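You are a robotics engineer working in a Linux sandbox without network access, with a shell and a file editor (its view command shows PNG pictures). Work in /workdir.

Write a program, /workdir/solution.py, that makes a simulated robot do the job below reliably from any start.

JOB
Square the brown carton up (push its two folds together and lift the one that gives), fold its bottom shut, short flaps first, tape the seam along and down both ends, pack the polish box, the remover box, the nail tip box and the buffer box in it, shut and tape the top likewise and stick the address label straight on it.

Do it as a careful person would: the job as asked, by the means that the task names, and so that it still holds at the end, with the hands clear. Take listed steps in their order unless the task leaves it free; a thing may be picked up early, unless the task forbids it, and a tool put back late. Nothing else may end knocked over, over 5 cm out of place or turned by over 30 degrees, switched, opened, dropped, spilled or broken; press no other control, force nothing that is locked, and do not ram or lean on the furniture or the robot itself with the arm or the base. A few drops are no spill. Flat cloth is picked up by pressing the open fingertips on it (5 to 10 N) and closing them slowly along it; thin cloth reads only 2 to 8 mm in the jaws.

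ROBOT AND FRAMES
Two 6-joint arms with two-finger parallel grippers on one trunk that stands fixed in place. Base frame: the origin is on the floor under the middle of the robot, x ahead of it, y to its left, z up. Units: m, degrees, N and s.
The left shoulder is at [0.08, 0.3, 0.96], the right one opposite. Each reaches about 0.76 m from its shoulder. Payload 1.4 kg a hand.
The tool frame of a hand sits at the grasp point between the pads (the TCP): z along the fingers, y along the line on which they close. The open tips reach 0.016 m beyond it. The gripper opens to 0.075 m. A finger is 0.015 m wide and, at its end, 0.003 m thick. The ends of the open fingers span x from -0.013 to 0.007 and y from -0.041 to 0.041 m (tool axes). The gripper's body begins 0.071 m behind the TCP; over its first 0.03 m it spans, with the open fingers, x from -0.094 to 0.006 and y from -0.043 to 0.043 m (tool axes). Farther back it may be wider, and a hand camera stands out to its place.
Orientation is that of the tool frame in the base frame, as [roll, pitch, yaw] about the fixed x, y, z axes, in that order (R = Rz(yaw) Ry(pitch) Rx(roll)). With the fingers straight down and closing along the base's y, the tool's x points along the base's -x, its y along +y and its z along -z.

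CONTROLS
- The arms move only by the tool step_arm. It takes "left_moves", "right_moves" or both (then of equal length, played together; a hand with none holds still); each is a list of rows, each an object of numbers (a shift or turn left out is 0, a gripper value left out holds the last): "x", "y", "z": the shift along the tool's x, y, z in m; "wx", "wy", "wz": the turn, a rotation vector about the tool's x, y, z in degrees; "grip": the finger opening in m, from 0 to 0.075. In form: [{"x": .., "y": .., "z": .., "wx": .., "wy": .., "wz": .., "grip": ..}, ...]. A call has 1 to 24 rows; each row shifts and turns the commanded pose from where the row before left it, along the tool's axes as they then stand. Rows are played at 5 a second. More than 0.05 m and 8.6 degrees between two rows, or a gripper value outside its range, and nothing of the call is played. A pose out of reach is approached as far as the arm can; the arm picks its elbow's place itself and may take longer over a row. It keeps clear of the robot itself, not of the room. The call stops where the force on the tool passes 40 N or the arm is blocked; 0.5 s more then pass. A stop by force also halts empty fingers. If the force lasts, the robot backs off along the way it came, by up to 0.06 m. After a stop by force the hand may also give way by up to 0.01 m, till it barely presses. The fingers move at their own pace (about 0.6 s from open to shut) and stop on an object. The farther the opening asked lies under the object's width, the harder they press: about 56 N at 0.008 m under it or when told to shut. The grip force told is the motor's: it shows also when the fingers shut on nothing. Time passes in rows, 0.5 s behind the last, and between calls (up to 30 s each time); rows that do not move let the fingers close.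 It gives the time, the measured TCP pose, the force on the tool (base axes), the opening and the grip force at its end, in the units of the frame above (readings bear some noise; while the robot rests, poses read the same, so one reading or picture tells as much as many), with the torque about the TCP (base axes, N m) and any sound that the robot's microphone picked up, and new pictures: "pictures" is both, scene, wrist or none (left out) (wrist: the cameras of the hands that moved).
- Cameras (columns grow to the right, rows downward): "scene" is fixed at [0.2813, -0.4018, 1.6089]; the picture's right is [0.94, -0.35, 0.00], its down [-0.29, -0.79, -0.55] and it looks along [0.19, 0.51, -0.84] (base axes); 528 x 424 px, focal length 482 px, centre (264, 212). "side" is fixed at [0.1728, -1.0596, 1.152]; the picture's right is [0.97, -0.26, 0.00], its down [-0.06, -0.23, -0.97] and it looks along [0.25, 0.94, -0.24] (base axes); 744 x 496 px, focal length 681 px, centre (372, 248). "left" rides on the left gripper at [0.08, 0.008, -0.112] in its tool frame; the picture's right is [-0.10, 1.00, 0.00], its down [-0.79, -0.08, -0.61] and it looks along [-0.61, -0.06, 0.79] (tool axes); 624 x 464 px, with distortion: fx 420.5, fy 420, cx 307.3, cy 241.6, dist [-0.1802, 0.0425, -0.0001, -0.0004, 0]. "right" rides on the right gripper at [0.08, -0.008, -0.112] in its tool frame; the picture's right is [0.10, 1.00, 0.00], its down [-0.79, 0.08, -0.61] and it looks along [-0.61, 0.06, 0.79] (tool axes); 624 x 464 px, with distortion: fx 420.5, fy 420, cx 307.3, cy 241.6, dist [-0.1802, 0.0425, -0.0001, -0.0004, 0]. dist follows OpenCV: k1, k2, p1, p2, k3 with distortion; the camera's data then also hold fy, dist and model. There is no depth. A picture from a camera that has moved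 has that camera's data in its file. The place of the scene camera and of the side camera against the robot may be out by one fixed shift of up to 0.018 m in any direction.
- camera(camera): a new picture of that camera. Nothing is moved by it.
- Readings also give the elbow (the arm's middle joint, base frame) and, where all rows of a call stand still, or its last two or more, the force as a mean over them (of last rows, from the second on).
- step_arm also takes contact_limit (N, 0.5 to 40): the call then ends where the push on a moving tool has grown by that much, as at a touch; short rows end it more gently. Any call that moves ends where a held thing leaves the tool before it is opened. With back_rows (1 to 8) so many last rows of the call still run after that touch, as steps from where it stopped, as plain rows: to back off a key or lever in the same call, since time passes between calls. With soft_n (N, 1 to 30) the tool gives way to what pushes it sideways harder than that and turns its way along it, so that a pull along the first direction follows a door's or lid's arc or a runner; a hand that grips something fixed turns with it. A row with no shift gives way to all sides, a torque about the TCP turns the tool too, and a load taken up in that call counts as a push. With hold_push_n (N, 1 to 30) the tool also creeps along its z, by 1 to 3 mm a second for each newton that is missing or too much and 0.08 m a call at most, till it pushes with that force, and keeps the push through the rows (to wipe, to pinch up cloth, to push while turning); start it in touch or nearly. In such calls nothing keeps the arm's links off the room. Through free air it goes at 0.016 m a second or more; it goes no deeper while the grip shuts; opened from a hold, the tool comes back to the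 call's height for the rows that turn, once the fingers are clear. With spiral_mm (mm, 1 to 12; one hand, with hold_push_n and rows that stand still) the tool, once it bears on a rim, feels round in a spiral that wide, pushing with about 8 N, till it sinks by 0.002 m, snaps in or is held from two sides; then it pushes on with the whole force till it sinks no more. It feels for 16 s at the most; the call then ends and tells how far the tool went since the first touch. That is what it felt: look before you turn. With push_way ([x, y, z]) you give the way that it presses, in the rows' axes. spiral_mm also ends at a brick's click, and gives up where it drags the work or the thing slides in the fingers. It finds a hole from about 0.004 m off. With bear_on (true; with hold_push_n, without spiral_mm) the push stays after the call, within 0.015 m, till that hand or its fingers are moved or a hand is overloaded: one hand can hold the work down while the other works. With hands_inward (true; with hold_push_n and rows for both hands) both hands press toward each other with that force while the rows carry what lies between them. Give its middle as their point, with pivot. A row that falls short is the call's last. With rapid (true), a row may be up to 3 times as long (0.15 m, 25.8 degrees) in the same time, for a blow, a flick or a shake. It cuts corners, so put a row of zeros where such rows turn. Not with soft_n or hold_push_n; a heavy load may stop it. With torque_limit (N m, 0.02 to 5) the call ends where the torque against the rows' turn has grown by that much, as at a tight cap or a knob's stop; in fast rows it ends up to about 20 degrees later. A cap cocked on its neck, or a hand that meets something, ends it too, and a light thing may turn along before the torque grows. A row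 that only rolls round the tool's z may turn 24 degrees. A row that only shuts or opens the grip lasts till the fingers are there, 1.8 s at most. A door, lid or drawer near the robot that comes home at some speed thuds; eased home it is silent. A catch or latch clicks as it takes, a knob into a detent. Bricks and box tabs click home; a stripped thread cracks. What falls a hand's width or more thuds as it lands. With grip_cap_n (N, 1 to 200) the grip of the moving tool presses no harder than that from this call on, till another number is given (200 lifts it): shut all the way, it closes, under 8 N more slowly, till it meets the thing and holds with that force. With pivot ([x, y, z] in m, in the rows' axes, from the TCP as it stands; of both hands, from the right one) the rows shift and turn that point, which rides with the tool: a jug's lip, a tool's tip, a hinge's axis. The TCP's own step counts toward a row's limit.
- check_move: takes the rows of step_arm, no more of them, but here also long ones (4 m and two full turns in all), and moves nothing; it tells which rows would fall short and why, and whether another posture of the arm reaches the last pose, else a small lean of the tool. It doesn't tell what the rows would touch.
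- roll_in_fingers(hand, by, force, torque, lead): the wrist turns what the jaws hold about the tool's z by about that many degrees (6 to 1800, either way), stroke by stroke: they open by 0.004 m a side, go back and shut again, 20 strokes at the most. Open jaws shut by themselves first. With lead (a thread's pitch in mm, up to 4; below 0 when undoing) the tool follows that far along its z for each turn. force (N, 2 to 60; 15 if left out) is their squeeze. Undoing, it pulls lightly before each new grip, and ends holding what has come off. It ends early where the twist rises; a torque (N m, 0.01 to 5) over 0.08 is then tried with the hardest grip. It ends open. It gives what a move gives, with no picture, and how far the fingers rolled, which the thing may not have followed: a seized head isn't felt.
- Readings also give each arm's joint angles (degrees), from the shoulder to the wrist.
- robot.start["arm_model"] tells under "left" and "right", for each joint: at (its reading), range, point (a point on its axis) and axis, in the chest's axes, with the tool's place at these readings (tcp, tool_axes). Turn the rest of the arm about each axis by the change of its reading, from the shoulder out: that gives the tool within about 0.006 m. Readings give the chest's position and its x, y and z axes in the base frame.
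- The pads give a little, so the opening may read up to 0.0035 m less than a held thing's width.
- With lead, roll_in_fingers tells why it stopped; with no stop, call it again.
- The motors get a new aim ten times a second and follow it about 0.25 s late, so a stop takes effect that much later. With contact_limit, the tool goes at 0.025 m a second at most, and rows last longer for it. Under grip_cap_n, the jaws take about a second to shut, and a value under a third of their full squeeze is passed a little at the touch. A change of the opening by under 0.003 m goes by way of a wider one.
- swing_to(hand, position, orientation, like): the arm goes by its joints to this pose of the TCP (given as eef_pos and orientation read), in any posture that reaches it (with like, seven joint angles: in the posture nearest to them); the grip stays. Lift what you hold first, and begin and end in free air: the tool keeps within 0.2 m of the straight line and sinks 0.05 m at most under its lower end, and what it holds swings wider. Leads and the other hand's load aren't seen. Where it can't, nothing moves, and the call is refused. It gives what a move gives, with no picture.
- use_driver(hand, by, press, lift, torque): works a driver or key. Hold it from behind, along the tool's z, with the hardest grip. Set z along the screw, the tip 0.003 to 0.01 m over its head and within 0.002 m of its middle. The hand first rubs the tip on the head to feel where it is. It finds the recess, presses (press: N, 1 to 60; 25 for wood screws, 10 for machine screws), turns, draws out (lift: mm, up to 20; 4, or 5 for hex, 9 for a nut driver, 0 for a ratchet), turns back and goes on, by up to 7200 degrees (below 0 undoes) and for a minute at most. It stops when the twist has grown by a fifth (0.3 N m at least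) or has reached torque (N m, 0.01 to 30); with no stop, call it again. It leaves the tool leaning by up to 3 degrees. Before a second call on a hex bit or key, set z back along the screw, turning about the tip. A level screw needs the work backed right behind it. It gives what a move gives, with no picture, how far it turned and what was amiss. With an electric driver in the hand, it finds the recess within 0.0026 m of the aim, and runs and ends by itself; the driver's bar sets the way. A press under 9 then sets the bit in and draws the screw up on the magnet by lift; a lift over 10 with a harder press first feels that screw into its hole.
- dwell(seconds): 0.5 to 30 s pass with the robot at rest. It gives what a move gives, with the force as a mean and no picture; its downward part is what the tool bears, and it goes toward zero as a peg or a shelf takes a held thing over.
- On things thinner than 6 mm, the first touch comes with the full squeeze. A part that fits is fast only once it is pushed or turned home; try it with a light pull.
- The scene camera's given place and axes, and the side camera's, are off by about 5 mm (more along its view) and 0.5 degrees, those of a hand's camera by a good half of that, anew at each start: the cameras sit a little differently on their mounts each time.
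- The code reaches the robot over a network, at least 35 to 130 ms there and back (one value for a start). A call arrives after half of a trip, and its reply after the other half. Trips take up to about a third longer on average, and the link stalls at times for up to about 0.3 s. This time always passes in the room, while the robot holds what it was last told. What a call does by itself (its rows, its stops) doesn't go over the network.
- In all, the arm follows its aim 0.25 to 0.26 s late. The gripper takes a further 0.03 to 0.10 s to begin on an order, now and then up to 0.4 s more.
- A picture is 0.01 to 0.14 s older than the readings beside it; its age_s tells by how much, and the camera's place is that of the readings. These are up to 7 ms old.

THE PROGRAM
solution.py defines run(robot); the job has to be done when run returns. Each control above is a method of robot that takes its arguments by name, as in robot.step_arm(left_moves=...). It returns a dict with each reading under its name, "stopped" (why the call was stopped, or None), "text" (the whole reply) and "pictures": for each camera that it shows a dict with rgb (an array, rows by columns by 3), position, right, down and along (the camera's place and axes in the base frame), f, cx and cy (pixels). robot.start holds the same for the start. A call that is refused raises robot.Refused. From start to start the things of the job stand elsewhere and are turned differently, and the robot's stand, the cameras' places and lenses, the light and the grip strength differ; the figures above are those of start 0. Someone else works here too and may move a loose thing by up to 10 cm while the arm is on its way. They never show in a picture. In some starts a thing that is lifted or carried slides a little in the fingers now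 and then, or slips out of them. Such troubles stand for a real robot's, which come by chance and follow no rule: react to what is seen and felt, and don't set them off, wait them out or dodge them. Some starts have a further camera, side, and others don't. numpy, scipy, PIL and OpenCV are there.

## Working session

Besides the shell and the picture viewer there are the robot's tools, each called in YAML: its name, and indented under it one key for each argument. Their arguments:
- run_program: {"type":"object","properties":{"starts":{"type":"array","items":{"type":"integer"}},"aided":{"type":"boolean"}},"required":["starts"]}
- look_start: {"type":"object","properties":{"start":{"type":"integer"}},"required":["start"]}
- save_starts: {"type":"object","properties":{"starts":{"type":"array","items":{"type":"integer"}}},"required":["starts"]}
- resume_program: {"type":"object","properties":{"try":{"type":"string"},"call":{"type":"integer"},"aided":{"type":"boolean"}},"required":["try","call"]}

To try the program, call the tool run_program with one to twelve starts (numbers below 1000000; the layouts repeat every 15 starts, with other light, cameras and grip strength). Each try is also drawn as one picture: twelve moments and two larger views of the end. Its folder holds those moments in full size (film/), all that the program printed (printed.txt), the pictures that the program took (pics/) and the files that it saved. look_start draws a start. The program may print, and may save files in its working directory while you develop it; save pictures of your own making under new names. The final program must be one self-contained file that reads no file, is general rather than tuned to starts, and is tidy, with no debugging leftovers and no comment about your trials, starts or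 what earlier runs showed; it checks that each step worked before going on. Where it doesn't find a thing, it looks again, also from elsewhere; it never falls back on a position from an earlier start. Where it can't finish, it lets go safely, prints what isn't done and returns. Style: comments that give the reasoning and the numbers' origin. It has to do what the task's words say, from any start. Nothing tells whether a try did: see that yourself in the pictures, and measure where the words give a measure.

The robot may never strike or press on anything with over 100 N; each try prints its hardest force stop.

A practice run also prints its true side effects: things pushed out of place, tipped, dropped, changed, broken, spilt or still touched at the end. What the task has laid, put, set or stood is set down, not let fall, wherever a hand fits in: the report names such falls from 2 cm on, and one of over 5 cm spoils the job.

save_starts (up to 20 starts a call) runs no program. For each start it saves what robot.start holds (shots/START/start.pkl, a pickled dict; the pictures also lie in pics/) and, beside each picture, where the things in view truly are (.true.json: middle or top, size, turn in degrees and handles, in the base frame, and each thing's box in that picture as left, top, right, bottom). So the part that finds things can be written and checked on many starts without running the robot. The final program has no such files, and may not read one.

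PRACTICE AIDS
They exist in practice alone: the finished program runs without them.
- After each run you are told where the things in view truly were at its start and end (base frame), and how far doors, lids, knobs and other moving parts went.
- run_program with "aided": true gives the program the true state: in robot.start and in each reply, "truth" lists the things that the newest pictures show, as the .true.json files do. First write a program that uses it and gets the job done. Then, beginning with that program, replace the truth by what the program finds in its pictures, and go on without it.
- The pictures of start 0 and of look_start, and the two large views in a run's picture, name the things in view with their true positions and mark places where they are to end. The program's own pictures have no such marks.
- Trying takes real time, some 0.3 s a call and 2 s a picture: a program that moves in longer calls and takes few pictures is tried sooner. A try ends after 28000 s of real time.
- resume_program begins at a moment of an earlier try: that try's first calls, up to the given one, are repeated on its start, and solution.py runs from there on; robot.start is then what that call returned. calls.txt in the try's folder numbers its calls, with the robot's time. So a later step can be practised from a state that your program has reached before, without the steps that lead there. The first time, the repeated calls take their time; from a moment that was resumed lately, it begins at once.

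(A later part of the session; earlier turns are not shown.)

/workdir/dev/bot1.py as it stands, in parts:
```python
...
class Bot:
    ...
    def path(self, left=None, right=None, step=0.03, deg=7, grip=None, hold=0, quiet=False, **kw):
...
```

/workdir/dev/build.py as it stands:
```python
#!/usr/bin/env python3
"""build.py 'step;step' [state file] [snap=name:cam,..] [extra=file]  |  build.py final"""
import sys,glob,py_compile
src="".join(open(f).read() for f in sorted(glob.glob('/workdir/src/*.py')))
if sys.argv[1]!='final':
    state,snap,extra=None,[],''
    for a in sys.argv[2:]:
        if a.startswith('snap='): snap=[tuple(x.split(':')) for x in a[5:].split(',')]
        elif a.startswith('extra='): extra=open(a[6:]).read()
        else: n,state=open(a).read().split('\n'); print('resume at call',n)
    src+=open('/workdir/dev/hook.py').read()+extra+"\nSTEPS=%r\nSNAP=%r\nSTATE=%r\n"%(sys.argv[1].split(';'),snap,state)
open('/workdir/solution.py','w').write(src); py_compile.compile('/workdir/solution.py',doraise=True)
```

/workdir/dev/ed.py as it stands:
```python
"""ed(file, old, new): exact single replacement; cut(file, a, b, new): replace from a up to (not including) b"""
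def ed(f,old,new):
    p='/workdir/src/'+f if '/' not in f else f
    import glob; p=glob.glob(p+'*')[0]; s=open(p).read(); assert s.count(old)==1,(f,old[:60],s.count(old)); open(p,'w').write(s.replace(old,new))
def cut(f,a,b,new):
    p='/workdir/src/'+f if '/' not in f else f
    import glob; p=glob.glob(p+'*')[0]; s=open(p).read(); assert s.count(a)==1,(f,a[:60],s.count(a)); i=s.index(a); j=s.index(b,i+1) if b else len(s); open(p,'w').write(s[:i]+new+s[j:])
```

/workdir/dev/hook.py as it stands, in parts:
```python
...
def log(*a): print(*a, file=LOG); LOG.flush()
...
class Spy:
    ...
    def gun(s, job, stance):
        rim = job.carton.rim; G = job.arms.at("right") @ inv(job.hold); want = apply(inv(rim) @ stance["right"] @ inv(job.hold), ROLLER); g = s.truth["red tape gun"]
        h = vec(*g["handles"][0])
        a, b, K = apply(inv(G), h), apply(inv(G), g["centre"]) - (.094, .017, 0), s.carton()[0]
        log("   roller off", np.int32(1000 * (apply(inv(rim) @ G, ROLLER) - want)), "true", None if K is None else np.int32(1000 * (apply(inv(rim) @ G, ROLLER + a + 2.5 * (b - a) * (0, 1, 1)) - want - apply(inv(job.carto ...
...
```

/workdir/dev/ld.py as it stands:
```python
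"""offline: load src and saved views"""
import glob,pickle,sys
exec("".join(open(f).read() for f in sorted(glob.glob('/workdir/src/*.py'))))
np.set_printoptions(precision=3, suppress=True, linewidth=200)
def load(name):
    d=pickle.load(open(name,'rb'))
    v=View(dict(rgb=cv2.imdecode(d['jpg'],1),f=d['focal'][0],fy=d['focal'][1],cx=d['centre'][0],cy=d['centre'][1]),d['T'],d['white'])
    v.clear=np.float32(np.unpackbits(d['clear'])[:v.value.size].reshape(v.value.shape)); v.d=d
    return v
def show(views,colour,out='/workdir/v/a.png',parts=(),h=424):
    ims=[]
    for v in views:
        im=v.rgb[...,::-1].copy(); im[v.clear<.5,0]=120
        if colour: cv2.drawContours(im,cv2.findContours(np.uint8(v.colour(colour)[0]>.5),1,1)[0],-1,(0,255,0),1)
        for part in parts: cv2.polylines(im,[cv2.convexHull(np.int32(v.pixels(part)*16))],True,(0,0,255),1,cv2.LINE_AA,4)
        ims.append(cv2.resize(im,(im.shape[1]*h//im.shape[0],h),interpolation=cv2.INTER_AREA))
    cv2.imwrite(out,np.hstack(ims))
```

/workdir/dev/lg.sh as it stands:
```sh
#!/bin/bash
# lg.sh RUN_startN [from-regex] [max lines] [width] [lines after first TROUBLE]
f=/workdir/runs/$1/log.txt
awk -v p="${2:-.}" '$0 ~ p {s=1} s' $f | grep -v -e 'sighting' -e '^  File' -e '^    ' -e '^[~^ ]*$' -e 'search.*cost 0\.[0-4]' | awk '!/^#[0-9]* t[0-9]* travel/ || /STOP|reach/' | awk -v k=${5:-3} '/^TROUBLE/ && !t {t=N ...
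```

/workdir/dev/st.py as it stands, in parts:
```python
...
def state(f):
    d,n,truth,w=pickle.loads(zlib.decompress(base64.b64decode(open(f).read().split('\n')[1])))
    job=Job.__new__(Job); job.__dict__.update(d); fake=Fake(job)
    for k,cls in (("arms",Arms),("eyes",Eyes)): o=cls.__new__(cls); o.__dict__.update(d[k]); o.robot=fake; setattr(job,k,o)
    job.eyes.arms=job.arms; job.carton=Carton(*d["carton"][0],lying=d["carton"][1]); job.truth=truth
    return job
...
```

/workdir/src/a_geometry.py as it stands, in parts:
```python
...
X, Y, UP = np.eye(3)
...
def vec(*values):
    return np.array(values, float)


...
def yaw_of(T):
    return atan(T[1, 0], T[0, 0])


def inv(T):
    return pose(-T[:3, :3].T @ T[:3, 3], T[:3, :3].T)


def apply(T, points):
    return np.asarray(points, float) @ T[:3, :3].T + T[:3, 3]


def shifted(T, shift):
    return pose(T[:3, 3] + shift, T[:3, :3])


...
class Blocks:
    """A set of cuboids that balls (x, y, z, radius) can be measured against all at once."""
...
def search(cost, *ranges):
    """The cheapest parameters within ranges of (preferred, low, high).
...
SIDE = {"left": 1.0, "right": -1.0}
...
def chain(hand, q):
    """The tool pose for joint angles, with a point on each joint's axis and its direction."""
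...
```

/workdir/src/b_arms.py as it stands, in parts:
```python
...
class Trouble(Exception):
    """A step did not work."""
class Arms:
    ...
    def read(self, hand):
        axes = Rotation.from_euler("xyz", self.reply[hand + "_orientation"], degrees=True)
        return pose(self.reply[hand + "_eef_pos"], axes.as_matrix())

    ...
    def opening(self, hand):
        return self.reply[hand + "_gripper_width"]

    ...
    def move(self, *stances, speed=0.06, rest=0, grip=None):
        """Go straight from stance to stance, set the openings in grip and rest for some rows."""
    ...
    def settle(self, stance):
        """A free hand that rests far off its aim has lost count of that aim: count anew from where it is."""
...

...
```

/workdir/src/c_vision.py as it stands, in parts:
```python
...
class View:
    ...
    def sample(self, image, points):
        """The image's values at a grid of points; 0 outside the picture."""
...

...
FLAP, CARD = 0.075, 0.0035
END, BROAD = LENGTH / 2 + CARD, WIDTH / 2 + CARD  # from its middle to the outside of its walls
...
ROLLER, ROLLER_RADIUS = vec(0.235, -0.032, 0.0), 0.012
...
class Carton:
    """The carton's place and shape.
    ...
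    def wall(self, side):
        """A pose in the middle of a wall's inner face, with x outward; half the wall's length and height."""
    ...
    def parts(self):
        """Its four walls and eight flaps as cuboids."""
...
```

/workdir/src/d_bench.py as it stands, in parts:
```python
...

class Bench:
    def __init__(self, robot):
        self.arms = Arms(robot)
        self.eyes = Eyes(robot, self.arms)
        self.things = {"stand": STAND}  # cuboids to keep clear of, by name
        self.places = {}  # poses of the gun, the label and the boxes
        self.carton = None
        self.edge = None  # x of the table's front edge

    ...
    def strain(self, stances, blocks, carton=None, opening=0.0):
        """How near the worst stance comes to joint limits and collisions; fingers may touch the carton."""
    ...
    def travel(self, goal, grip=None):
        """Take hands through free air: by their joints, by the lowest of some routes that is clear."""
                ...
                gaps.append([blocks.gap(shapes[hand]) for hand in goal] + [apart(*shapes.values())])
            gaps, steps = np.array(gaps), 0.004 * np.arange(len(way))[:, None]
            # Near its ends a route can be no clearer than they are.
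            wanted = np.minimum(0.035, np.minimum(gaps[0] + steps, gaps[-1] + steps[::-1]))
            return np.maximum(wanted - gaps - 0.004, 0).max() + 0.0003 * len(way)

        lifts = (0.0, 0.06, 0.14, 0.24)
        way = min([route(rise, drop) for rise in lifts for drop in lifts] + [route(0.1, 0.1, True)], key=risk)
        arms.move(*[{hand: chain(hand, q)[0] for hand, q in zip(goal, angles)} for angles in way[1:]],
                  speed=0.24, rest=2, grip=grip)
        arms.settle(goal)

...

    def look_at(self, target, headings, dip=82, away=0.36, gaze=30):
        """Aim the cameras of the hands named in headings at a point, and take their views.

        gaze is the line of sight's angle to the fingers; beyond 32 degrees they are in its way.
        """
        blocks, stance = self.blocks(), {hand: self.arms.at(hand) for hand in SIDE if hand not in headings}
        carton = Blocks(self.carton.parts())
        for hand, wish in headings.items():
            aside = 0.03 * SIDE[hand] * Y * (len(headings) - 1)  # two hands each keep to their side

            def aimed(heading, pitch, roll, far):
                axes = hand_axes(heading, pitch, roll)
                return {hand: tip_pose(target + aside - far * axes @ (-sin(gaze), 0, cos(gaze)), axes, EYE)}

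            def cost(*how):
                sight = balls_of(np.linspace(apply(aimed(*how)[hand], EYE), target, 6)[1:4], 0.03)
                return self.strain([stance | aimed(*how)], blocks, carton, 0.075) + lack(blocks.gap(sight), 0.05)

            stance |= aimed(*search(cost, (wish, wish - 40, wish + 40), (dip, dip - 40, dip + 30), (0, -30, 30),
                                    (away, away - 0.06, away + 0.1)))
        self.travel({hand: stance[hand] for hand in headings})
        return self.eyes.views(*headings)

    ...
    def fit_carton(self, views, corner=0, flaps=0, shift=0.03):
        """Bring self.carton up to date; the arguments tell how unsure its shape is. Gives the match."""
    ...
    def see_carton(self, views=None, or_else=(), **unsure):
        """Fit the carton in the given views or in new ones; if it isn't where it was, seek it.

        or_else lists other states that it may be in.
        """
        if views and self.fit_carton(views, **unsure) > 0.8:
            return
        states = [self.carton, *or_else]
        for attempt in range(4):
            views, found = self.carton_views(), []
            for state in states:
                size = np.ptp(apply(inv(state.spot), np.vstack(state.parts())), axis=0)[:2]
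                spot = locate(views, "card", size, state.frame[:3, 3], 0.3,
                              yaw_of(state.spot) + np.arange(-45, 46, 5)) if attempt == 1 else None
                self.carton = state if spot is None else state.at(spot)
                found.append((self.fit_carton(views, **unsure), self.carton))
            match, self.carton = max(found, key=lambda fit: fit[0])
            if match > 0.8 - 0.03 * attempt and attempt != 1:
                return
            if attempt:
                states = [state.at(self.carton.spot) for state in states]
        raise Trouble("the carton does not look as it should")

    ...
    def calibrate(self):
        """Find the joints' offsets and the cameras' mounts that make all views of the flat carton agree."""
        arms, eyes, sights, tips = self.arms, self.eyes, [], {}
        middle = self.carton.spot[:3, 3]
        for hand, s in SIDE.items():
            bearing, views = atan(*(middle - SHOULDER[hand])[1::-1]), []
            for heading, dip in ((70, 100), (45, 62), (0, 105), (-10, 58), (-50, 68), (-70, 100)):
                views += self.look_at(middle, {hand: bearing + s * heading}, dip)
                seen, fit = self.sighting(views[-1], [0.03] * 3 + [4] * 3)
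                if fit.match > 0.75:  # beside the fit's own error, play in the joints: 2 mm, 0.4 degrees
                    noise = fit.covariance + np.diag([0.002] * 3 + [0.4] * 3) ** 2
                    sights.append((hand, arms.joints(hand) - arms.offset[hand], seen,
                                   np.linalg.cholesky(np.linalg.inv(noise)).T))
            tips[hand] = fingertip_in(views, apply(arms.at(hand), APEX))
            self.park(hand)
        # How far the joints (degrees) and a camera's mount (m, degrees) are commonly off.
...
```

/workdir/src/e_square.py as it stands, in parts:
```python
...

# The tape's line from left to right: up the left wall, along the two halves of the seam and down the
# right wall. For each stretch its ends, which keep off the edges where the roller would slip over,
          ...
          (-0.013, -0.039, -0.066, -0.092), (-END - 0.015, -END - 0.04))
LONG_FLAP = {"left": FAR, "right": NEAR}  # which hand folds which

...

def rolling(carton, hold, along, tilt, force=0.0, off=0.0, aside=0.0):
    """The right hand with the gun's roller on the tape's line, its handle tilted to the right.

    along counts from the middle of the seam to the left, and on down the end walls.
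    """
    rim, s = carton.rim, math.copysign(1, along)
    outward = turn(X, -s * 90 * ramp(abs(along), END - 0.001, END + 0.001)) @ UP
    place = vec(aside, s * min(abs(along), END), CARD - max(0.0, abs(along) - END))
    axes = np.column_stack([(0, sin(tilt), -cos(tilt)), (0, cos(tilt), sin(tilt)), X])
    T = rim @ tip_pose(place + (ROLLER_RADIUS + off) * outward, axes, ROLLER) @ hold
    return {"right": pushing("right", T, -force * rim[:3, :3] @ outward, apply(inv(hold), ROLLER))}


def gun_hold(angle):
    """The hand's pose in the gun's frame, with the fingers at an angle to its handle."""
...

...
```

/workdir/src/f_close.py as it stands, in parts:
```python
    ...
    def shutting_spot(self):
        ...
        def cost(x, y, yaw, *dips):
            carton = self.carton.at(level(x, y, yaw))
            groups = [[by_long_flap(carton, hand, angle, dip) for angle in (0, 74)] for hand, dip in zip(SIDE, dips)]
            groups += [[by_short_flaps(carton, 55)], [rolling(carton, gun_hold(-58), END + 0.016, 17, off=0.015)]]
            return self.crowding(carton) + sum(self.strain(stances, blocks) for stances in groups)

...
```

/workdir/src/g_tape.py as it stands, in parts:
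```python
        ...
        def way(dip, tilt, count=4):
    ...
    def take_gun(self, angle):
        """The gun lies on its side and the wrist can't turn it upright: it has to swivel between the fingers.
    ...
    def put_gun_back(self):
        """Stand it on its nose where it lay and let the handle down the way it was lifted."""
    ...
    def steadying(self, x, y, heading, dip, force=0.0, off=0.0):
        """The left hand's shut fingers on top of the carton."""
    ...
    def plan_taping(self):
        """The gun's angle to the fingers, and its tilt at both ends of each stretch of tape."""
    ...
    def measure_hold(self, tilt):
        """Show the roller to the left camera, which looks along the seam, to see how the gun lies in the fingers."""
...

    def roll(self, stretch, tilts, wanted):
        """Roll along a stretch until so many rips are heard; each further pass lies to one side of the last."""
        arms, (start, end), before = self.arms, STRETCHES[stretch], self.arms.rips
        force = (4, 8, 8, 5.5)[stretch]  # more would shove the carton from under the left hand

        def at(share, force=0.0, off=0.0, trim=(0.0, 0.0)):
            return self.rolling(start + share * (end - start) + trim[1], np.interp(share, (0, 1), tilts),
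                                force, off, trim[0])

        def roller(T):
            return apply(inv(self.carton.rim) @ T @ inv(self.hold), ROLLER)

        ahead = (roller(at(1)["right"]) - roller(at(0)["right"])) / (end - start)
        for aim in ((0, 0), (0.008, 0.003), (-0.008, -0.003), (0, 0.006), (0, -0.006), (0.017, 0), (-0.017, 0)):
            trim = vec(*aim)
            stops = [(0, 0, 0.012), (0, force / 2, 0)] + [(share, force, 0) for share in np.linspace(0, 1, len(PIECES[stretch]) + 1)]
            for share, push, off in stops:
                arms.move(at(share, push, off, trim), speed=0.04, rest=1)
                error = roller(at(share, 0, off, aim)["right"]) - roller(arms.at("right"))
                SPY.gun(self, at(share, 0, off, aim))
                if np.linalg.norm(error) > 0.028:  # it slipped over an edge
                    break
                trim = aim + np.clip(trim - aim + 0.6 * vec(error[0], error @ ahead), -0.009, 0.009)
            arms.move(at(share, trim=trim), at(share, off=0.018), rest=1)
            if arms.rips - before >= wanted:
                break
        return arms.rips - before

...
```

resume_program:
  try: "058_start0"
  call: 127
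  aided: true

```text
start 0: the program ran to its end; ended at 636 s after 199 calls; force stops 0; side effects: none; picture: runs/060_start0/film.png
truly, at the start (base frame, m): brown carton middle [0.474, 0.01, 0.742], turned -90.0 degrees; polish box middle [0.404, 0.431, 0.763], turned -95.0 degrees; brown carton inside top [0.432, 0.01, 0.818], turned -90.0 degrees; remover box middle [0.486, 0.424, 0.765], turned -95.0 degrees; nail tip box middle [0.394, 0.309, 0.757], turned -95.0 degrees; buffer box middle [0.476, 0.302, 0.759], turned -95.0 degrees; address label middle [0.59, 0.341, 0.821], turned -95.0 degrees; brown carton front bottom flap middle [0.388, 0.01, 0.742], turned to 0.0 degrees (shut 90.0, open 0.0); brown carton left bottom flap middle [0.392, 0.04, 0.748], turned to 0.0 degrees (shut 90.0, open 0.0); brown carton back bottom flap middle [0.388, -0.14, 0.751], turned to 0.0 degrees (shut 90.0, open 0.0); brown carton right bottom flap middle [0.392, -0.17, 0.744], turned to -0.0 degrees (shut 90.0, open 0.0); brown carton left wall middle [0.474, 0.04, 0.748], turned to 2.0 degrees (shut 90.0, open 0.0); brown carton back wall middle [0.475, -0.14, 0.751], turned to 178.0 degrees (shut 90.0, open 0.0); brown carton right wall middle [0.475, -0.17, 0.744], turned to 2.0 degrees (shut 90.0, open 0.0); green work board middle [0.524, 0.366, 0.743], turned -95.0 degrees; brown carton left top flap middle [0.557, 0.04, 0.748], turned to 0.0 degrees (shut 90.0, open 0.0)
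truly, at the end (base frame, m): brown carton middle [0.506, -0.001, 0.79], turned -90.0 degrees; polish box middle [0.404, 0.431, 0.763], turned -95.0 degrees; remover box middle [0.486, 0.424, 0.765], turned -95.0 degrees; nail tip box middle [0.394, 0.309, 0.757], turned -95.0 degrees; buffer box middle [0.476, 0.302, 0.759], turned -95.0 degrees; address label middle [0.59, 0.341, 0.821], turned -95.0 degrees; brown carton right top flap middle [0.43, -0.108, 0.873], turned to -0.0 degrees (shut 90.0, open 0.0); brown carton left top flap middle [0.43, 0.106, 0.873], turned to 0.0 degrees (shut 90.0, open 0.0); brown carton back top flap middle [0.354, -0.002, 0.877], turned to 1.2 degrees (shut 90.0, open 0.0); brown carton right wall middle [0.43, -0.108, 0.79], turned to 89.9 degrees (shut 90.0, open 0.0); brown carton left wall middle [0.429, 0.106, 0.79], turned to 89.9 degrees (shut 90.0, open 0.0); brown carton front top flap middle [0.506, -0.001, 0.876], turned to 0.9 degrees (shut 90.0, open 0.0); brown carton back wall middle [0.353, -0.002, 0.791], turned to 90.1 degrees (shut 90.0, open 0.0); brown carton right bottom flap middle [0.43, -0.07, 0.746], turned to 89.7 degrees (shut 90.0, open 0.0); brown carton left bottom flap middle [0.429, 0.067, 0.746], turned to 89.7 degrees (shut 90.0, open 0.0); brown carton back bottom flap middle [0.391, -0.001, 0.742], turned to 89.7 degrees (shut 90.0, open 0.0)
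truly, parts that move: brown carton front bottom flap turns from 90 (shut) to 0 (open) degrees: 0 at the start, -1.2 to 90.3 on the way, 90 at the end; brown carton left bottom flap turns from 90 (shut) to 0 (open) degrees: 0 at the start, 0 to 95.2 on the way, 89.7 at the end; brown carton back bottom flap turns from 90 (shut) to 0 (open) degrees: 0 at the start, -1.4 to 90.3 on the way, 89.7 at the end; brown carton right bottom flap turns from 90 (shut) to 0 (open) degrees: -0 at the start, -0 to 94.5 on the way, 89.7 at the end; brown carton left wall turns from 90 (shut) to 0 (open) degrees: 2 at the start, 2 to 90 on the way, 89.9 at the end; brown carton back wall turns from 90 (shut) to 0 (open) degrees: 178 at the start, 90 to 178 on the way, 90.1 at the end; brown carton right wall turns from 90 (shut) to 0 (open) degrees: 2 at the start, 2 to 90 on the way, 89.9 at the end; brown carton left top flap turns from 90 (shut) to 0 (open) degrees: 0 at the start, 0 to 0 on the way, 0 at the end
FAILED stand_upright Trouble('the carton does not turn over')
C[ 0.43  -0.001  0.79 ] y0 p-90 r0 w90 bB90 lB90 rB90 bT1 fT1 lT0 rT-0
```

```bash
cd /workdir && dev/lg.sh 060_start0 . 400 170 99 | awk '/== stand_up/{exit} 1' | grep -v -e 'roll:' -e 'take_gun' -e 'roller off' | tail -42; grep -A1 'roll:' runs/060_start0/log.txt | grep -o -e 'heard.*' -e 'true \[.*' -e '^--' | tr -s ' ' | tr '\n' ' ' | sed 's/true //g; s/heard: //g'
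```

```text
#206 tape_seam:1674 L[.427 .058 .915] e[13 -17 18] F[-1 1 14] w52 | C[.427 .004 .864] y2 p90 w90 B90 
 fit10 fit_carton:846 card m0.97 .431 .002 1.9 1.6 2.1 true C[.427 .004 .864] y2 p90 w90 B90
 fit11 seek:969 red m0.97 .356 -.386 -1.5 true ([.363, -.381, .775], -1.0)
 fit12 seek:969 red m1.00 .372 -.386 178.4 true ([.363, -.381, .775], -1.0)
 fit13 measure_hold:1575 tape m0.48 .000 12.5 true (None, None)
 fit14 measure_hold:1575 tape m0.87 -.014 -1.8 true (None, None)
#225 lay_tape:1637 R[.451 -.314 1.098] e[3 -7 -12] F[-1 1 -6] w22 
#226 lay_tape:1640 R[.452 -.326 1.108] e[5 -9 -13] F[0 1 -4] w22 
 search lay_tape:1648 -.06 .0143 -10.5 22.5 cost 4.53 !!
 search lay_tape:1648 .0622 .00172 -108 29.8 cost 4.70 !!
#227 lay_tape:1650 L[.429 .058 .945] w52 | C[.426 .007 .864] y3 p90 w90 B90 
 fit15 fit_carton:846 card m0.88 .430 .006 2.8 .9 2.3 true C[.426 .007 .864] y3 p90 w90 B90
#231 lay_tape:1653 L[.372 .02 .917] e[25 -20 38] F[-1 0 15] | C[.426 .006 .864] y3 p90 w90 B90 
#232 lay_tape:1655 R[.441 -.008 1.174] e[-6 -9 -20] F[-2 -2 -6] w22 
#233 lay_tape:1659 R[.429 .092 1.129] e[-7 -12 -17] F[-2 -2 -5] w22 
#240 lay_tape:1661 R[.44 -.011 1.167] e[-7 -12 -23] w22 
#241 lay_tape:1662 R[.451 -.228 1.154] e[-1 -8 -16] F[0 0 -4] w22 heard: snap
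#242 lay_tape:1663 L[.373 .017 .952] 
#244 put_gun_back:1529 R[.594 -.382 1.006] e[-8 -3 -22] w22 
#245 put_gun_back:1531 R[.585 -.382 .992] e[-6 -3 -15] w22 
#246 put_gun_back:1532 R[.586 -.382 .992] e[-6 -3 -15] w22 
#247 put_gun_back:1533 R[.394 -.384 .834] e[-5 -5 -3] w23 | C[.426 .006 .864] y3 p90 w90 B90 
#248 put_gun_back:1533 R[.375 -.389 .756] e[-1 -11 2] F[-5 -2 10] w22 
#249 put_gun_back:1534 R[.375 -.389 .756] e[-1 -11 2] F[-4 -2 11] w22 
#250 put_gun_back:1535 R[.376 -.384 .754] e[0 -6 0] w50 
#251 put_gun_back:1536 R[.348 -.383 .848] e[2 -5 -2] w70 | C[.426 .006 .864] y3 p90 w90 B90 
 fit16 seek:969 red m0.97 .362 -.391 -1.0 true ([.369, -.386, .775], .0)
 fit17 seek:969 red m1.00 .379 -.391 179.3 true ([.369, -.386, .775], .0)
#253 bare_pieces:1610 L[.373 .016 .952] w75 R[.348 -.382 .847] e[2 -5 -2] w75 
 fit18 fit_carton:846 card m0.98 .429 .007 2.5 .9 2.5 true C[.426 .006 .864] y3 p90 w90 B90
 tape .1485 .84 .63
 tape .1235 .84 .61
 tape .092 .76 .39
 tape .066 .79 .40
 tape .039 .78 .40
 tape .013 .78 .39
 tape -.013 .74 .39
 tape -.039 .74 .39
 tape -.066 .75 .39
 tape -.092 .75 .39
 tape -.1235 .83 .53
 tape -.1485 .80 .55
[ 2 -8 5]  rip [ 1 -13 0]  [ 0 -11 0]  rip [-3 -4 -1]  rip [-4 -3 -1]  rip [-3 -1 0]  rip [ 1 -5 -1]  [ 1 -6 2]  [-4 1 9]  rip [-2 1 5]  rip [1 1 3]  rip [0 0 2]  -- [ 0 -4 1]  rip [-4 -9 -1]  [-3 -8 -1]  rip [-2 6 0]  rip [-4 4 0]  rip [-2 3 0]  rip [0 0 0]  snap [-1 0 1]  [0 3 2]  [-3 0 -1]  [-6 1 0]  [-4 1 -2]  [-1 0 2]  [-4 2 0]  [-4 3 1]  rip [-4 2 2]  rip [-7 1 -5]  -- [-3 -7 -7]  [-2 1 1]  rip [-2 1 2]  rip [-6 3 1]  rip [-6 1 -1]  
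```

```bash
cd /workdir && dev/lg.sh 060_start0 '== stand_up' 34 200 3
```

```text
== stand_upright (call 256)
 fit19 fit_carton:846 card m0.95 .431 .005 2.0 .8 2.5 true C[.426 .006 .864] y3 p90 w90 B90
#261 tip_over:1296 L[.376 .111 .859] e[3 8 -6] F[0 5 0] R[.385 -.107 .856] e[5 -12 -10] F[0 -5 -1] 
#262 tip_over:1298 L[.377 .112 .889] e[4 8 -7] F[0 6 -1] R[.383 -.107 .885] e[3 -12 -10] F[1 -6 -1] | C[.426 .007 .879] y2 p103 w90 B90 
#263 tip_over:1302 L[.473 .107 .93 ] e[2 9 -6] F[-2 5 -1] R[.471 -.111 .927] e[1 -13 -9] F[-2 -6 -1] | C[.455 .003 .861] y0 p-163 r2 w90 B90 
#264 tip_over:1303 L[.474 .107 .877] e[4 7 -4] F[0 5 2] R[.472 -.112 .875] e[1 -12 -7] | C[.475 .001 .818] y-1 p180 w90 B90 
#265 tip_over:1304 L[.473 .135 .873] R[.475 -.139 .872] | C[.475 . .818] y-1 p180 w90 B90 
 fit20 fit_carton:846 card m0.97 .478 -.002 -.9 1.8 -.5 3.4 .1 true C[.475 .001 .818] y-1 p180 w90 B90
 fit21 fit_carton:846 card m0.92 .440 -.002 -.3 92.8 95.0 90.0 95.0 -4.5 2.5 true C[.475 .001 .818] y-1 p180 w90 B90
 fit22 fit_carton:846 card m0.93 .478 -.003 -1.4 true C[.475 . .818] y-1 p180 w90 bB90 fB90 rB90
#274 tip_over:1296 L[.452 .105 .822] e[6 8 -5] F[0 6 0] R[.448 -.112 .819] e[4 -13 -9] F[0 -6 0] | C[.475 -.001 .819] y-1 p180 w90 bB90 fB90 rB90 
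#275 tip_over:1298 L[.451 .105 .85 ] e[5 8 -7] F[0 6 0] R[.449 -.112 .848] e[5 -12 -10] F[0 -7 -1] | C[.472 -. .832] y0 p-156 w90 bB90 fB90 rB90 
#276 tip_over:1302 L[.44 .105 .87 ] e[2 7 -6] F[0 5 0] R[.439 -.112 .868] e[1 -13 -8] F[-1 -5 -1] | C[.428 .001 .823] y-0 p-84 r2 w90 bB90 fB90 rB90 
#277 tip_over:1303 L[.439 .109 .833] e[1 9 -1] F[1 8 4] R[.438 -.108 .835] e[0 -8 1] F[-2 -10 10] | C[.433 .004 .79 ] y-0 p-90 w90 bB90 fB90 rB90 
#278 tip_over:1304 L[.44 .132 .828] e[1 -4 2] R[.439 -.139 .826] 
 fit23 fit_carton:846 card m0.95 .437 .003 -.4 2.7 .1 2.5 .7 true C[.433 .004 .79 ] y-0 p-90 w90 B90
 fit24 fit_carton:846 card m0.96 .475 .004 -1.4 17.7 3.5 5.5 .2 true C[.433 .004 .79 ] y-0 p-90 w90 B90
 fit25 fit_carton:846 card m0.69 .472 .002 -3.0 true C[.433 .004 .79 ] y-0 p-90 w90 bB90 lB90 rB90
 fit26 fit_carton:846 card m0.94 .475 .004 -1.0 true C[.433 .004 .79 ] y-0 p-90 w90 bB90 lB90 rB90
#292 tip_over:1296 L[.45 .11 .822] e[6 7 -5] F[0 7 0] R[.445 -.107 .819] e[5 -14 -9] F[-2 -5 0] | C[.432 .005 .79 ] y-0 p-90 w90 fB90 lB90 rB90 
#293 tip_over:1298 L[.449 .11 .85 ] e[5 7 -7] F[1 5 -1] R[.444 -.107 .849] e[4 -14 -9] F[0 -5 -1] | C[.44 .004 .817] y-0 p-108 r-1 w90 fB90 lB90 rB90 
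#294 tip_over:1302 L[.44 .106 .87 ] e[2 8 -5] F[-1 4 -1] R[.44 -.113 .868] e[2 -14 -8] F[1 -5 -1] | C[.433 . .838] y1 p-107 r1 w90 fB90 lB90 rB90 
#295 tip_over:1303 L[.441 .108 .829] e[3 8 -5] R[.439 -.111 .827] e[1 -11 -7] | C[.425 .001 .793] y-0 p-91 r1 w90 fB90 lB90 rB90 
#296 tip_over:1304 L[.441 .134 .825] R[.441 -.14 .825] e[2 -4 0] | C[.424 .001 .79 ] y-0 p-90 w90 fB90 lB90 rB90 
 fit27 fit_carton:846 card m0.96 .427 -.000 -.1 14.1 .5 2.2 -.0 true C[.424 .001 .79 ] y-0 p-90 w90 bB90 lB90 rB90
 fit28 fit_carton:846 card m0.97 .465 .001 -.9 20.8 5.1 11.8 -1.6 true C[.424 .001 .79 ] y-0 p-90 w90 bB90 lB90 rB90
 fit29 fit_carton:846 card m0.75 .463 .001 -1.6 true C[.424 .001 .79 ] y-0 p-90 w90 bB90 lB90 rB90
#305 tip_over:1296 L[.439 .107 .822] e[5 7 -6] F[0 5 -1] R[.434 -.111 .82 ] e[3 -14 -8] F[-1 -6 -1] | C[.424 .001 .79 ] y-0 p-90 w90 lB90 rB90 
#306 tip_over:1298 L[.438 .107 .85 ] e[4 7 -8] F[0 5 -2] R[.434 -.111 .849] e[3 -14 -9] F[0 -5 -2] | C[.428 .001 .818] y-1 p-100 w90 lB90 rB90 
#307 tip_over:1302 L[.44 .106 .869] e[2 7 -7] F[-1 6 0] R[.44 -.112 .867] e[2 -13 -8] F[0 -5 -1] | C[.43 -. .838] y1 p-95 r1 w90 fB90 lB90 rB90 
#308 tip_over:1303 L[.44 .106 .829] e[1 6 -5] F[-1 4 -1] R[.44 -.113 .827] e[2 -13 -7] F[0 -4 1] | C[.428 -. .797] y1 p-93 r1 w90 lB90 rB90 
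#309 tip_over:1304 L[.44 .132 .826] e[1 -4 1] R[.44 -.14 .825] e[2 -4 -1] | C[.428 -.001 .79 ] y-1 p-90 w90 lB90 rB90 
 fit30 fit_carton:846 card m0.95 .432 -.002 -1.1 19.3 .1 2.0 -.9 true C[ .428 -.001 .79 ] y-1 p-90 w90 bB90 lB90 rB90
 fit31 fit_carton:846 card m0.96 .470 -.001 -1.7 19.9 5.5 15.8 1.0 true C[ .428 -.001 .79 ] y-1 p-90 w90 bB90 lB90 rB90
```

```bash
cd /workdir && cat > dev/x4.py <<'E'
exec(open('/workdir/dev/ld.py').read())
import os
seen={}
for f in sorted(glob.glob('runs/0[456]*/fit*.pkl')):
    d=pickle.load(open(f,'rb')); r=os.path.dirname(f)
    if d['colour']!='card' or len(d['views'])!=3 or len(d['values'])!=12 or 'left' not in d['views'][0] or d['values'][3]<55: continue
    K=pickle.load(open(r+'/'+d['views'][2],'rb'))['K']
    if K is None: continue
    lying=abs(K[2,2])>.7; key=(r.split('_')[1],lying,K[2,0]>.7)
    seen[key]=seen.get(key,0)+1
    if seen[key]>2: continue
    vs=[load(r+'/'+n) for n in d['views']]
    c=Carton(*d['values'],lying=lying); P=apply(inv(c.spot),np.vstack(c.parts())); top=P[P[:,2]>P[:,2].max()-.01]; mid=(top.min(0)+top.max(0))/2
    g=apply(c.spot,[[mid+(x,y,0) for x in np.linspace(-.05,.05,15)] for y in np.linspace(-.075,.075,20)])
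    out=[]
    for v in vs:
        ok=v.sample(v.clear,g)>.9
        if ok.sum()>50: out.append('V%s S%s'%(np.int32(100*np.percentile(v.sample(v.value,g)[ok],[15,50,85])),np.int32(100*np.percentile(v.sample(v.saturation,g)[ok],[15,50,85]))))
    print(f[5:-4],'LYING' if lying else 'open ',*out)
E
python3 dev/x4.py | sort -k2,2; dev/lg.sh 060_start0 . 400 170 99 | awk '/^#206/{exit} 1' | grep  -e ' tape ' | tr '\n' ' ';  awk '/^#206/{exit} 1' runs/060_start0/log.txt | grep -e 'roll:' -e 'roller' | tail -22 | cut -c1-150
```

```text
045_start1/fit036 LYING V[63 65 67] S[46 47 48] V[64 73 75] S[42 43 44]
045_start6/fit034 LYING V[73 78 79] S[41 42 42] V[74 78 81] S[43 44 45]
050_start3/fit028 LYING V[84 89 90] S[40 41 43] V[75 82 83] S[41 41 44] V[69 72 76] S[45 47 48]
050_start3/fit029 LYING V[ 81 100 117] S[ 0  6 41] V[78 86 88] S[ 0  0 41] V[42 72 76] S[34 46 48]
050_start4/fit028 LYING V[62 67 71] S[42 44 46] V[73 79 83] S[41 42 43]
051_start1/fit038 LYING V[80 83 84] S[41 42 43] V[66 76 76] S[41 42 44]
052_start0/fit030 LYING V[73 87 89] S[40 40 41]
054_start0/fit002 LYING V[62 86 88] S[39 40 45] V[43 83 88] S[30 40 61]
045_start6/fit035 open  V[30 37 42] S[69 77 86]
050_start4/fit029 open  V[29 30 32] S[76 82 86] V[30 41 45] S[59 64 78]
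051_start1/fit039 open 
052_start0/fit032 open 
052_start0/fit033 open 
052_start3/fit032 open  V[27 35 41] S[64 80 88]
052_start3/fit033 open  V[27 36 43] S[62 72 88]
060_start0/fit023 open 
060_start0/fit024 open  V[ 51  58 118] S[ 3 52 57] V[ 49  54 101] S[ 2 53 58]
 fit4 measure_hold:1575 tape m0.48 .002 12.7 true (None, None)  fit5 measure_hold:1575 tape m0.83 -.018 -2.3 true (None, None)  tape .1485 .84 .62  tape .1235 .61 .60  tape .092 .68 .39  tape .066 .79 .39  tape .039 .78 .39  tape .013 .78 .39  tape -.013 .75 .40  tape -.039 .75 .40  tape -.066 .76 .39  tape -.092 .76 .39  tape -.1235 .83 .53  tape -.1485 .79 .55 #176 t360 roll:1596<lay_tape:1660 R[.434 .105 1.112] e[-5 -7 -12] F[-1 -1 -6] w22 
   roller off [0 2 3] true [-1  0  1] 
#177 t362 roll:1596<lay_tape:1660 R[.438 .096 1.115] e[-3 7 -5] F[0 2 -5] w22 
   roller off [6 1 6] true [0 3 2] 
#178 t363 roll:1596<lay_tape:1660 R[.434 .094 1.104] e[-1 22 1] F[2 6 -2] w22 
   roller off [-1 -6 -5] true [-3  0 -1] 
#179 t365 roll:1596<lay_tape:1660 R[.433 .086 1.126] e[-4 22 1] F[-2 4 -5] w22 
   roller off [-2 -4  0] true [-6  1  0] 
#180 t366 roll:1596<lay_tape:1660 R[.435 .078 1.15 ] e[-4 21 -2] F[0 4 -5] w22 
   roller off [3 1 8] true [-4  1 -2] 
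#181 t368 roll:1602<lay_tape:1660 R[.431 .092 1.143] e[-6 -7 -14] F[1 1 -4] w22 
#182 t370 roll:1596<lay_tape:1660 R[.441 .105 1.114] e[-6 -7 -10] F[-3 -4 -6] w22 
   roller off [1 4 9] true [-1  0  2] 
#183 t371 roll:1596<lay_tape:1660 R[.443 .096 1.103] e[-6 7 -5] F[-1 1 -4] w22 
   roller off [-1 -3 -2] true [-4  2  0] 
#184 t372 roll:1596<lay_tape:1660 R[.443 .094 1.103] e[-4 22 1] F[1 5 -4] w22 | C[.427 .004 .864] y2 p90 r-0 w90 bB90 fB90 lB90 rB90 fT2 rT-0 
   roller off [ 0 -6 -3] true [-4  3  1] 
#185 t374 roll:1596<lay_tape:1660 R[.444 .085 1.139] e[-4 20 2] F[-1 4 -4] w22 | C[.427 .004 .864] y2 p90 r-0 w90 bB90 fB90 lB90 rB90 fT1 rT-0 heard: 
   roller off [ 7  3 16] true [-4  2  2] 
#186 t375 roll:1596<lay_tape:1660 R[.442 .078 1.13 ] e[-3 20 0] F[0 5 -4] w22 heard: rip
   roller off [-2 -5 -9] true [-7  1 -5] 
#187 t377 roll:1602<lay_tape:1660 R[.43 .091 1.143] e[-7 -8 -13] F[3 3 -1] w22 
```

```bash
cd /workdir && python3 - <<'E'
exec(open('/workdir/dev/ld.py').read())
r='runs/060_start0/'; ims=[]
for n in (9,18,23):
    d=pickle.load(open(r+'fit%03d.pkl'%n,'rb')); ims.append(np.vstack([cv2.resize(load(r+v).rgb[...,::-1],None,fx=.7,fy=.7,interpolation=cv2.INTER_AREA) for v in d['views'][:2]]))
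cv2.imwrite('v/a.png',np.hstack(ims))
E
```

```text
(no output)
```

View /workdir/v/a.png

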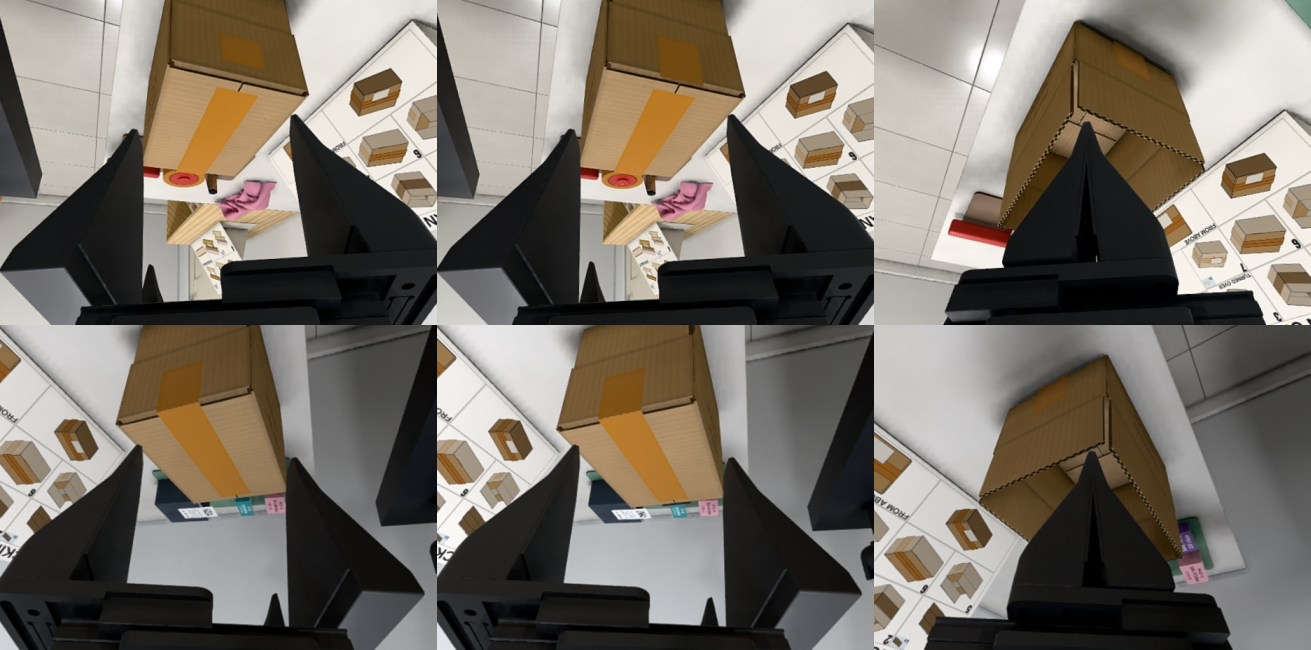

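```bash
cd /workdir && python3 - <<'E'
exec(open('dev/ed.py').read())
cut('e_',"# The tape's line from left to right","LONG_FLAP = ",'''# The tape's line from left to right: the left wall, the two halves of the seam and the right wall.
# Each stretch is rolled toward the carton's edge, where it does no harm if the roller slips over.
STRETCHES = ((END + 0.05, END + 0.005), (-0.005, END - 0.002), (-0.003, 0.005 - END), (-END - 0.054, -END - 0.007))
# The gun's (preferred, least, most) tilt at their ends: beyond these it touches the carton or the left hand.
TILTS = (((8, -10, 14), (14, -10, 20)), ((30, 10, 55), (35, 10, 55)),
         ((45, 38, 60), (45, 38, 60)), ((56, 48, 70), (56, 48, 70)))
''')
ed('f_','rolling(carton, gun_hold(-58), END + 0.016, 17, off=0.015)','rolling(carton, gun_hold(-58), END + 0.005, 20, off=0.01)')
cut('g_','    def roll(self','','''    def roll(self, stretch, tilts, attempt):
        """Roll along a stretch until the tape is heard to come off; each further pass lies a little elsewhere."""
        arms, (start, end), before = self.arms, STRETCHES[stretch], self.arms.rips
        force, wanted = (8, 2) if abs(start) < END else (5.5, 1)  # it sticks from about 4 N
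        farther = math.copysign(0.004 * attempt, end - start)

        def at(share, force=0.0, off=0.0, trim=(0.0, 0.0)):
            return self.rolling(start + share * (end - start), np.interp(share, (0, 1), tilts), force, off, *trim)

        def roller(T):
            return apply(inv(self.carton.rim) @ T @ inv(self.hold), ROLLER)

        ahead = (roller(at(1)["right"]) - roller(at(0)["right"])) / (end - start)
        for aside in (0, 0.008, -0.008, 0.017, -0.017):
            aim = trim = vec(aside, farther)
            shares = np.linspace(0, 1, round(abs(end - start) / 0.02) + 1)
            for share, push, off in [(0, 0, 0.012), (0, force / 2, 0)] + [(share, force + attempt, 0) for share in shares]:
                arms.move(at(share, push, off, trim), speed=0.04, rest=1)
                error = roller(at(share, 0, off, aim)["right"]) - roller(arms.at("right"))
                SPY.gun(self, at(share, 0, off, aim))
                if np.linalg.norm(error) > 0.028:  # it slipped over an edge
                    break
                trim = aim + np.clip(trim - aim + 0.6 * vec(error[0], error @ ahead), -0.009, 0.009)
            arms.move(at(share, off=0.004, trim=trim), at(share, off=0.015), rest=1)
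            if arms.rips - before >= wanted - attempt:
                return
        if stretch == 2:
            raise Trouble("no tape comes onto the seam")

    def bare_stretches(self):
        """The stretches that are seen to lack tape somewhere. Tape is richer in colour than the card beside it."""
        yaw = yaw_of(self.carton.spot)
        views = self.look_at(self.carton.rim[:3, 3], {hand: yaw - 75 * s for hand, s in SIDE.items()}, away=0.38)
        self.see_carton(views)
        carton, bare = self.carton, set()
        for view, s, stretches in zip(views, SIDE.values(), ((1, 0), (2, 3))):
            self.fit_carton([view], shift=0.004)  # takes up this view's own error
            for along in (*np.linspace(0, END - 0.007, 16), *(END + np.linspace(0.013, 0.037, 5))):
                y, z = s * min(along, END), CARD - max(0.0, along - END)
                points = apply(self.carton.rim, [[(side * x, y, z) for x in np.linspace(*band, 8) for side in (1, -1)]
                                                 for band in ((0.004, 0.016), (0.036, 0.06))])
                clear = view.sample(view.clear, points) > 0.9
                if clear.any(axis=1).all():
                    on, beside = (np.median(row[use]) for row, use in zip(view.sample(view.saturation, points), clear))
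                    if on < beside + (0.15 if along < END else 0.07):
                        log("   bare %.3f %.2f %.2f" % (s * along, on, beside))
                        bare.add(stretches[int(along > END)])
            self.carton = carton
        return bare

    def steady(self, stances):
        """The left hand moves over to bear on the carton beside the seam, clear of the gun in these stances."""
        arms, blocks, carton = self.arms, self.blocks(), Blocks(self.carton.parts())

        def cost(*how):
            return self.strain([self.steadying(*how) | stance for stance in stances], blocks, carton)

        how = min((search(cost, (x, x - 0.006, x + 0.006), (0.03, -0.06, 0.08), (heading, heading - 35, heading + 35), (25, 12, 45))
                   for x, heading in ((-0.06, -25), (0.06, -130))), key=lambda how: cost(*how))
        arms.move({"left": shifted(arms.at("left"), 0.03 * UP)})
        self.travel(self.steadying(*how, off=0.025), {"left": 0.0})
        self.fit_carton(self.eyes.views("left", "scene"), shift=0.006)
        arms.move(self.steadying(*how), self.steadying(*how, 17), speed=0.04, rest=1)

    def lay_tape(self, bare, attempt):
        """Two strips that overlap in the middle: the first has to hold the flaps before the left hand can leave them."""
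        arms = self.arms
        views = self.look_at(self.carton.frame[:3, 3], {"right": yaw_of(self.carton.spot) + 75}, away=0.38)
        self.fit_carton(views + self.eyes.views("scene"), shift=0.015)
        angle, tilts = self.plan_taping()
        self.take_gun(angle)
        self.measure_hold(tilts[2, 1])

        def over(*ends, off=0.022):
            return [self.rolling(STRETCHES[stretch][end], tilts[stretch, end], off=off) for stretch, end in ends]

        if 2 in bare:
            self.roll(2, tilts[2], attempt)
        if 3 in bare:
            arms.move(*over((2, 1), (3, 1)))
            self.roll(3, tilts[3], attempt)
        arms.move(*over((2, 1), off=0.03))
        if bare & {0, 1}:
            self.steady(over((1, 0), (1, 1), (0, 0), off=0.0))
            arms.move(*over((1, 0)), speed=0.1)
            if 1 in bare:
                self.roll(1, tilts[1], attempt)
            if 0 in bare:  # last, since this push may shift the carton
                arms.move(*over((1, 1), (0, 1)))
                self.roll(0, tilts[0], attempt)
            arms.move(*over((1, 1), (1, 0)), *over((2, 1), off=0.04), speed=0.1)
        arms.move({"left": arms.at("left")}, {"left": shifted(arms.at("left"), 0.03 * UP)})
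        self.put_gun_back()

    def tape_seam(self):
        bare = set(range(len(STRETCHES)))
        for attempt in range(4):
            if attempt:
                self.travel(self.steadying(0, 0.055, -90, 45, off=0.025), {"left": 0.052})
                self.arms.move(self.steadying(0, 0.055, -90, 45), self.steadying(0, 0.055, -90, 45, 16))
            self.lay_tape(bare, attempt)
            bare = self.bare_stretches()
            if not bare:
                return
        raise Trouble("the tape has gaps")
''')
ed('e_','def rolling(carton, hold, along, tilt, force=0.0, off=0.0, aside=0.0):','def rolling(carton, hold, along, tilt, force=0.0, off=0.0, aside=0.0, ahead=0.0):')
ed('e_','CARD - max(0.0, abs(along) - END))','CARD - max(0.0, abs(along) - END)) + ahead * np.cross(outward, X)')
ed('d_','''        self.travel({hand: stance[hand] for hand in headings})''','''        self.travel({hand: stance[hand] for hand in headings}, dict.fromkeys(headings, opening))''')
ed('d_','away=0.36, gaze=30):','away=0.36, gaze=30, opening=0.075):')
ed('d_','{hand: bearing + s * heading}, dip)','{hand: bearing + s * heading}, dip, opening=0.0)')
ed('d_','''                found.append((self.fit_carton(views, **unsure), self.carton))
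            match, self.carton = max(found, key=lambda fit: fit[0])''','''                found.append((self.fit_carton(views, **unsure), self.carton))
            # Lying and standing, it has nearly the same outline.
            match, self.carton = max(found, key=lambda fit: fit[0] + 0.3 * (fit[1].lying == wall_on_top(fit[1], views)))''')
ed('d_','''class Bench:''','''def wall_on_top(carton, views):
    """Whether the carton's top shows the pale colour of card in full light, not the rich one of its shaded inside."""
    corners = np.vstack(carton.parts())
    middle = vec(*(corners.min(axis=0) + corners.max(axis=0))[:2] / 2, corners[:, 2].max())
    grid = middle + [[(x, y, 0) for x in np.linspace(-0.05, 0.05, 15)] for y in np.linspace(-0.06, 0.06, 15)]
    seen = np.concatenate([view.sample(view.saturation, grid)[view.sample(view.clear, grid) > 0.9] for view in views])
    return np.sum(np.abs(seen - 0.42) < 0.12) > 0.68 * len(seen)


class Bench:''')
E
cat > dev/x4.py <<'E'
exec(open('/workdir/dev/st.py').read())
J=state('runs/060_start0/state_tape_seam.txt'); r='runs/060_start0/'; log=print
for n in (9,18):
    vs=[load(r+v) for v in pickle.load(open(r+'fit%03d.pkl'%n,'rb'))['views']]
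    J.look_at=lambda *a,**k: vs
    print(J.bare_stretches())
E
python3 dev/x4.py;  dev/build.py 'stand_upright;pack;shut_flaps;tape_seam' runs/060_start0/state_tape_seam.txt
```

```text
   bare 0.095 0.39 0.39
   bare 0.101 0.37 0.37
   bare 0.121 0.61 0.61
   bare 0.128 0.66 0.61
{0, 1}
   bare 0.095 0.39 0.39
   bare 0.101 0.36 0.37
{1}
resume at call 256
```

```bash
cd /workdir && python3 - <<'E'
exec(open('dev/ed.py').read())
cut('d_','''        arms.move(*[{hand: chain(hand, q)[0] for hand, q in zip(goal, angles)}''','''        arms.settle(goal)''','''        stances = [{hand: chain(hand, q)[0] for hand, q in zip(goal, angles)} for angles in way[1:]]
        # The fingers open or shut halfway, where they are farthest from everything.
        half = len(stances) // 2 * any(abs(arms.opening(hand) - opening) > 0.002 for hand, opening in (grip or {}).items())
        arms.move(*stances[:half], speed=0.24)
        arms.move(*stances[half:], speed=0.24, rest=2, grip=grip)
''')
E
dev/build.py 'stand_upright;pack;shut_flaps;tape_seam' runs/060_start0/state_tape_seam.txt
```

```text
resume at call 256
```

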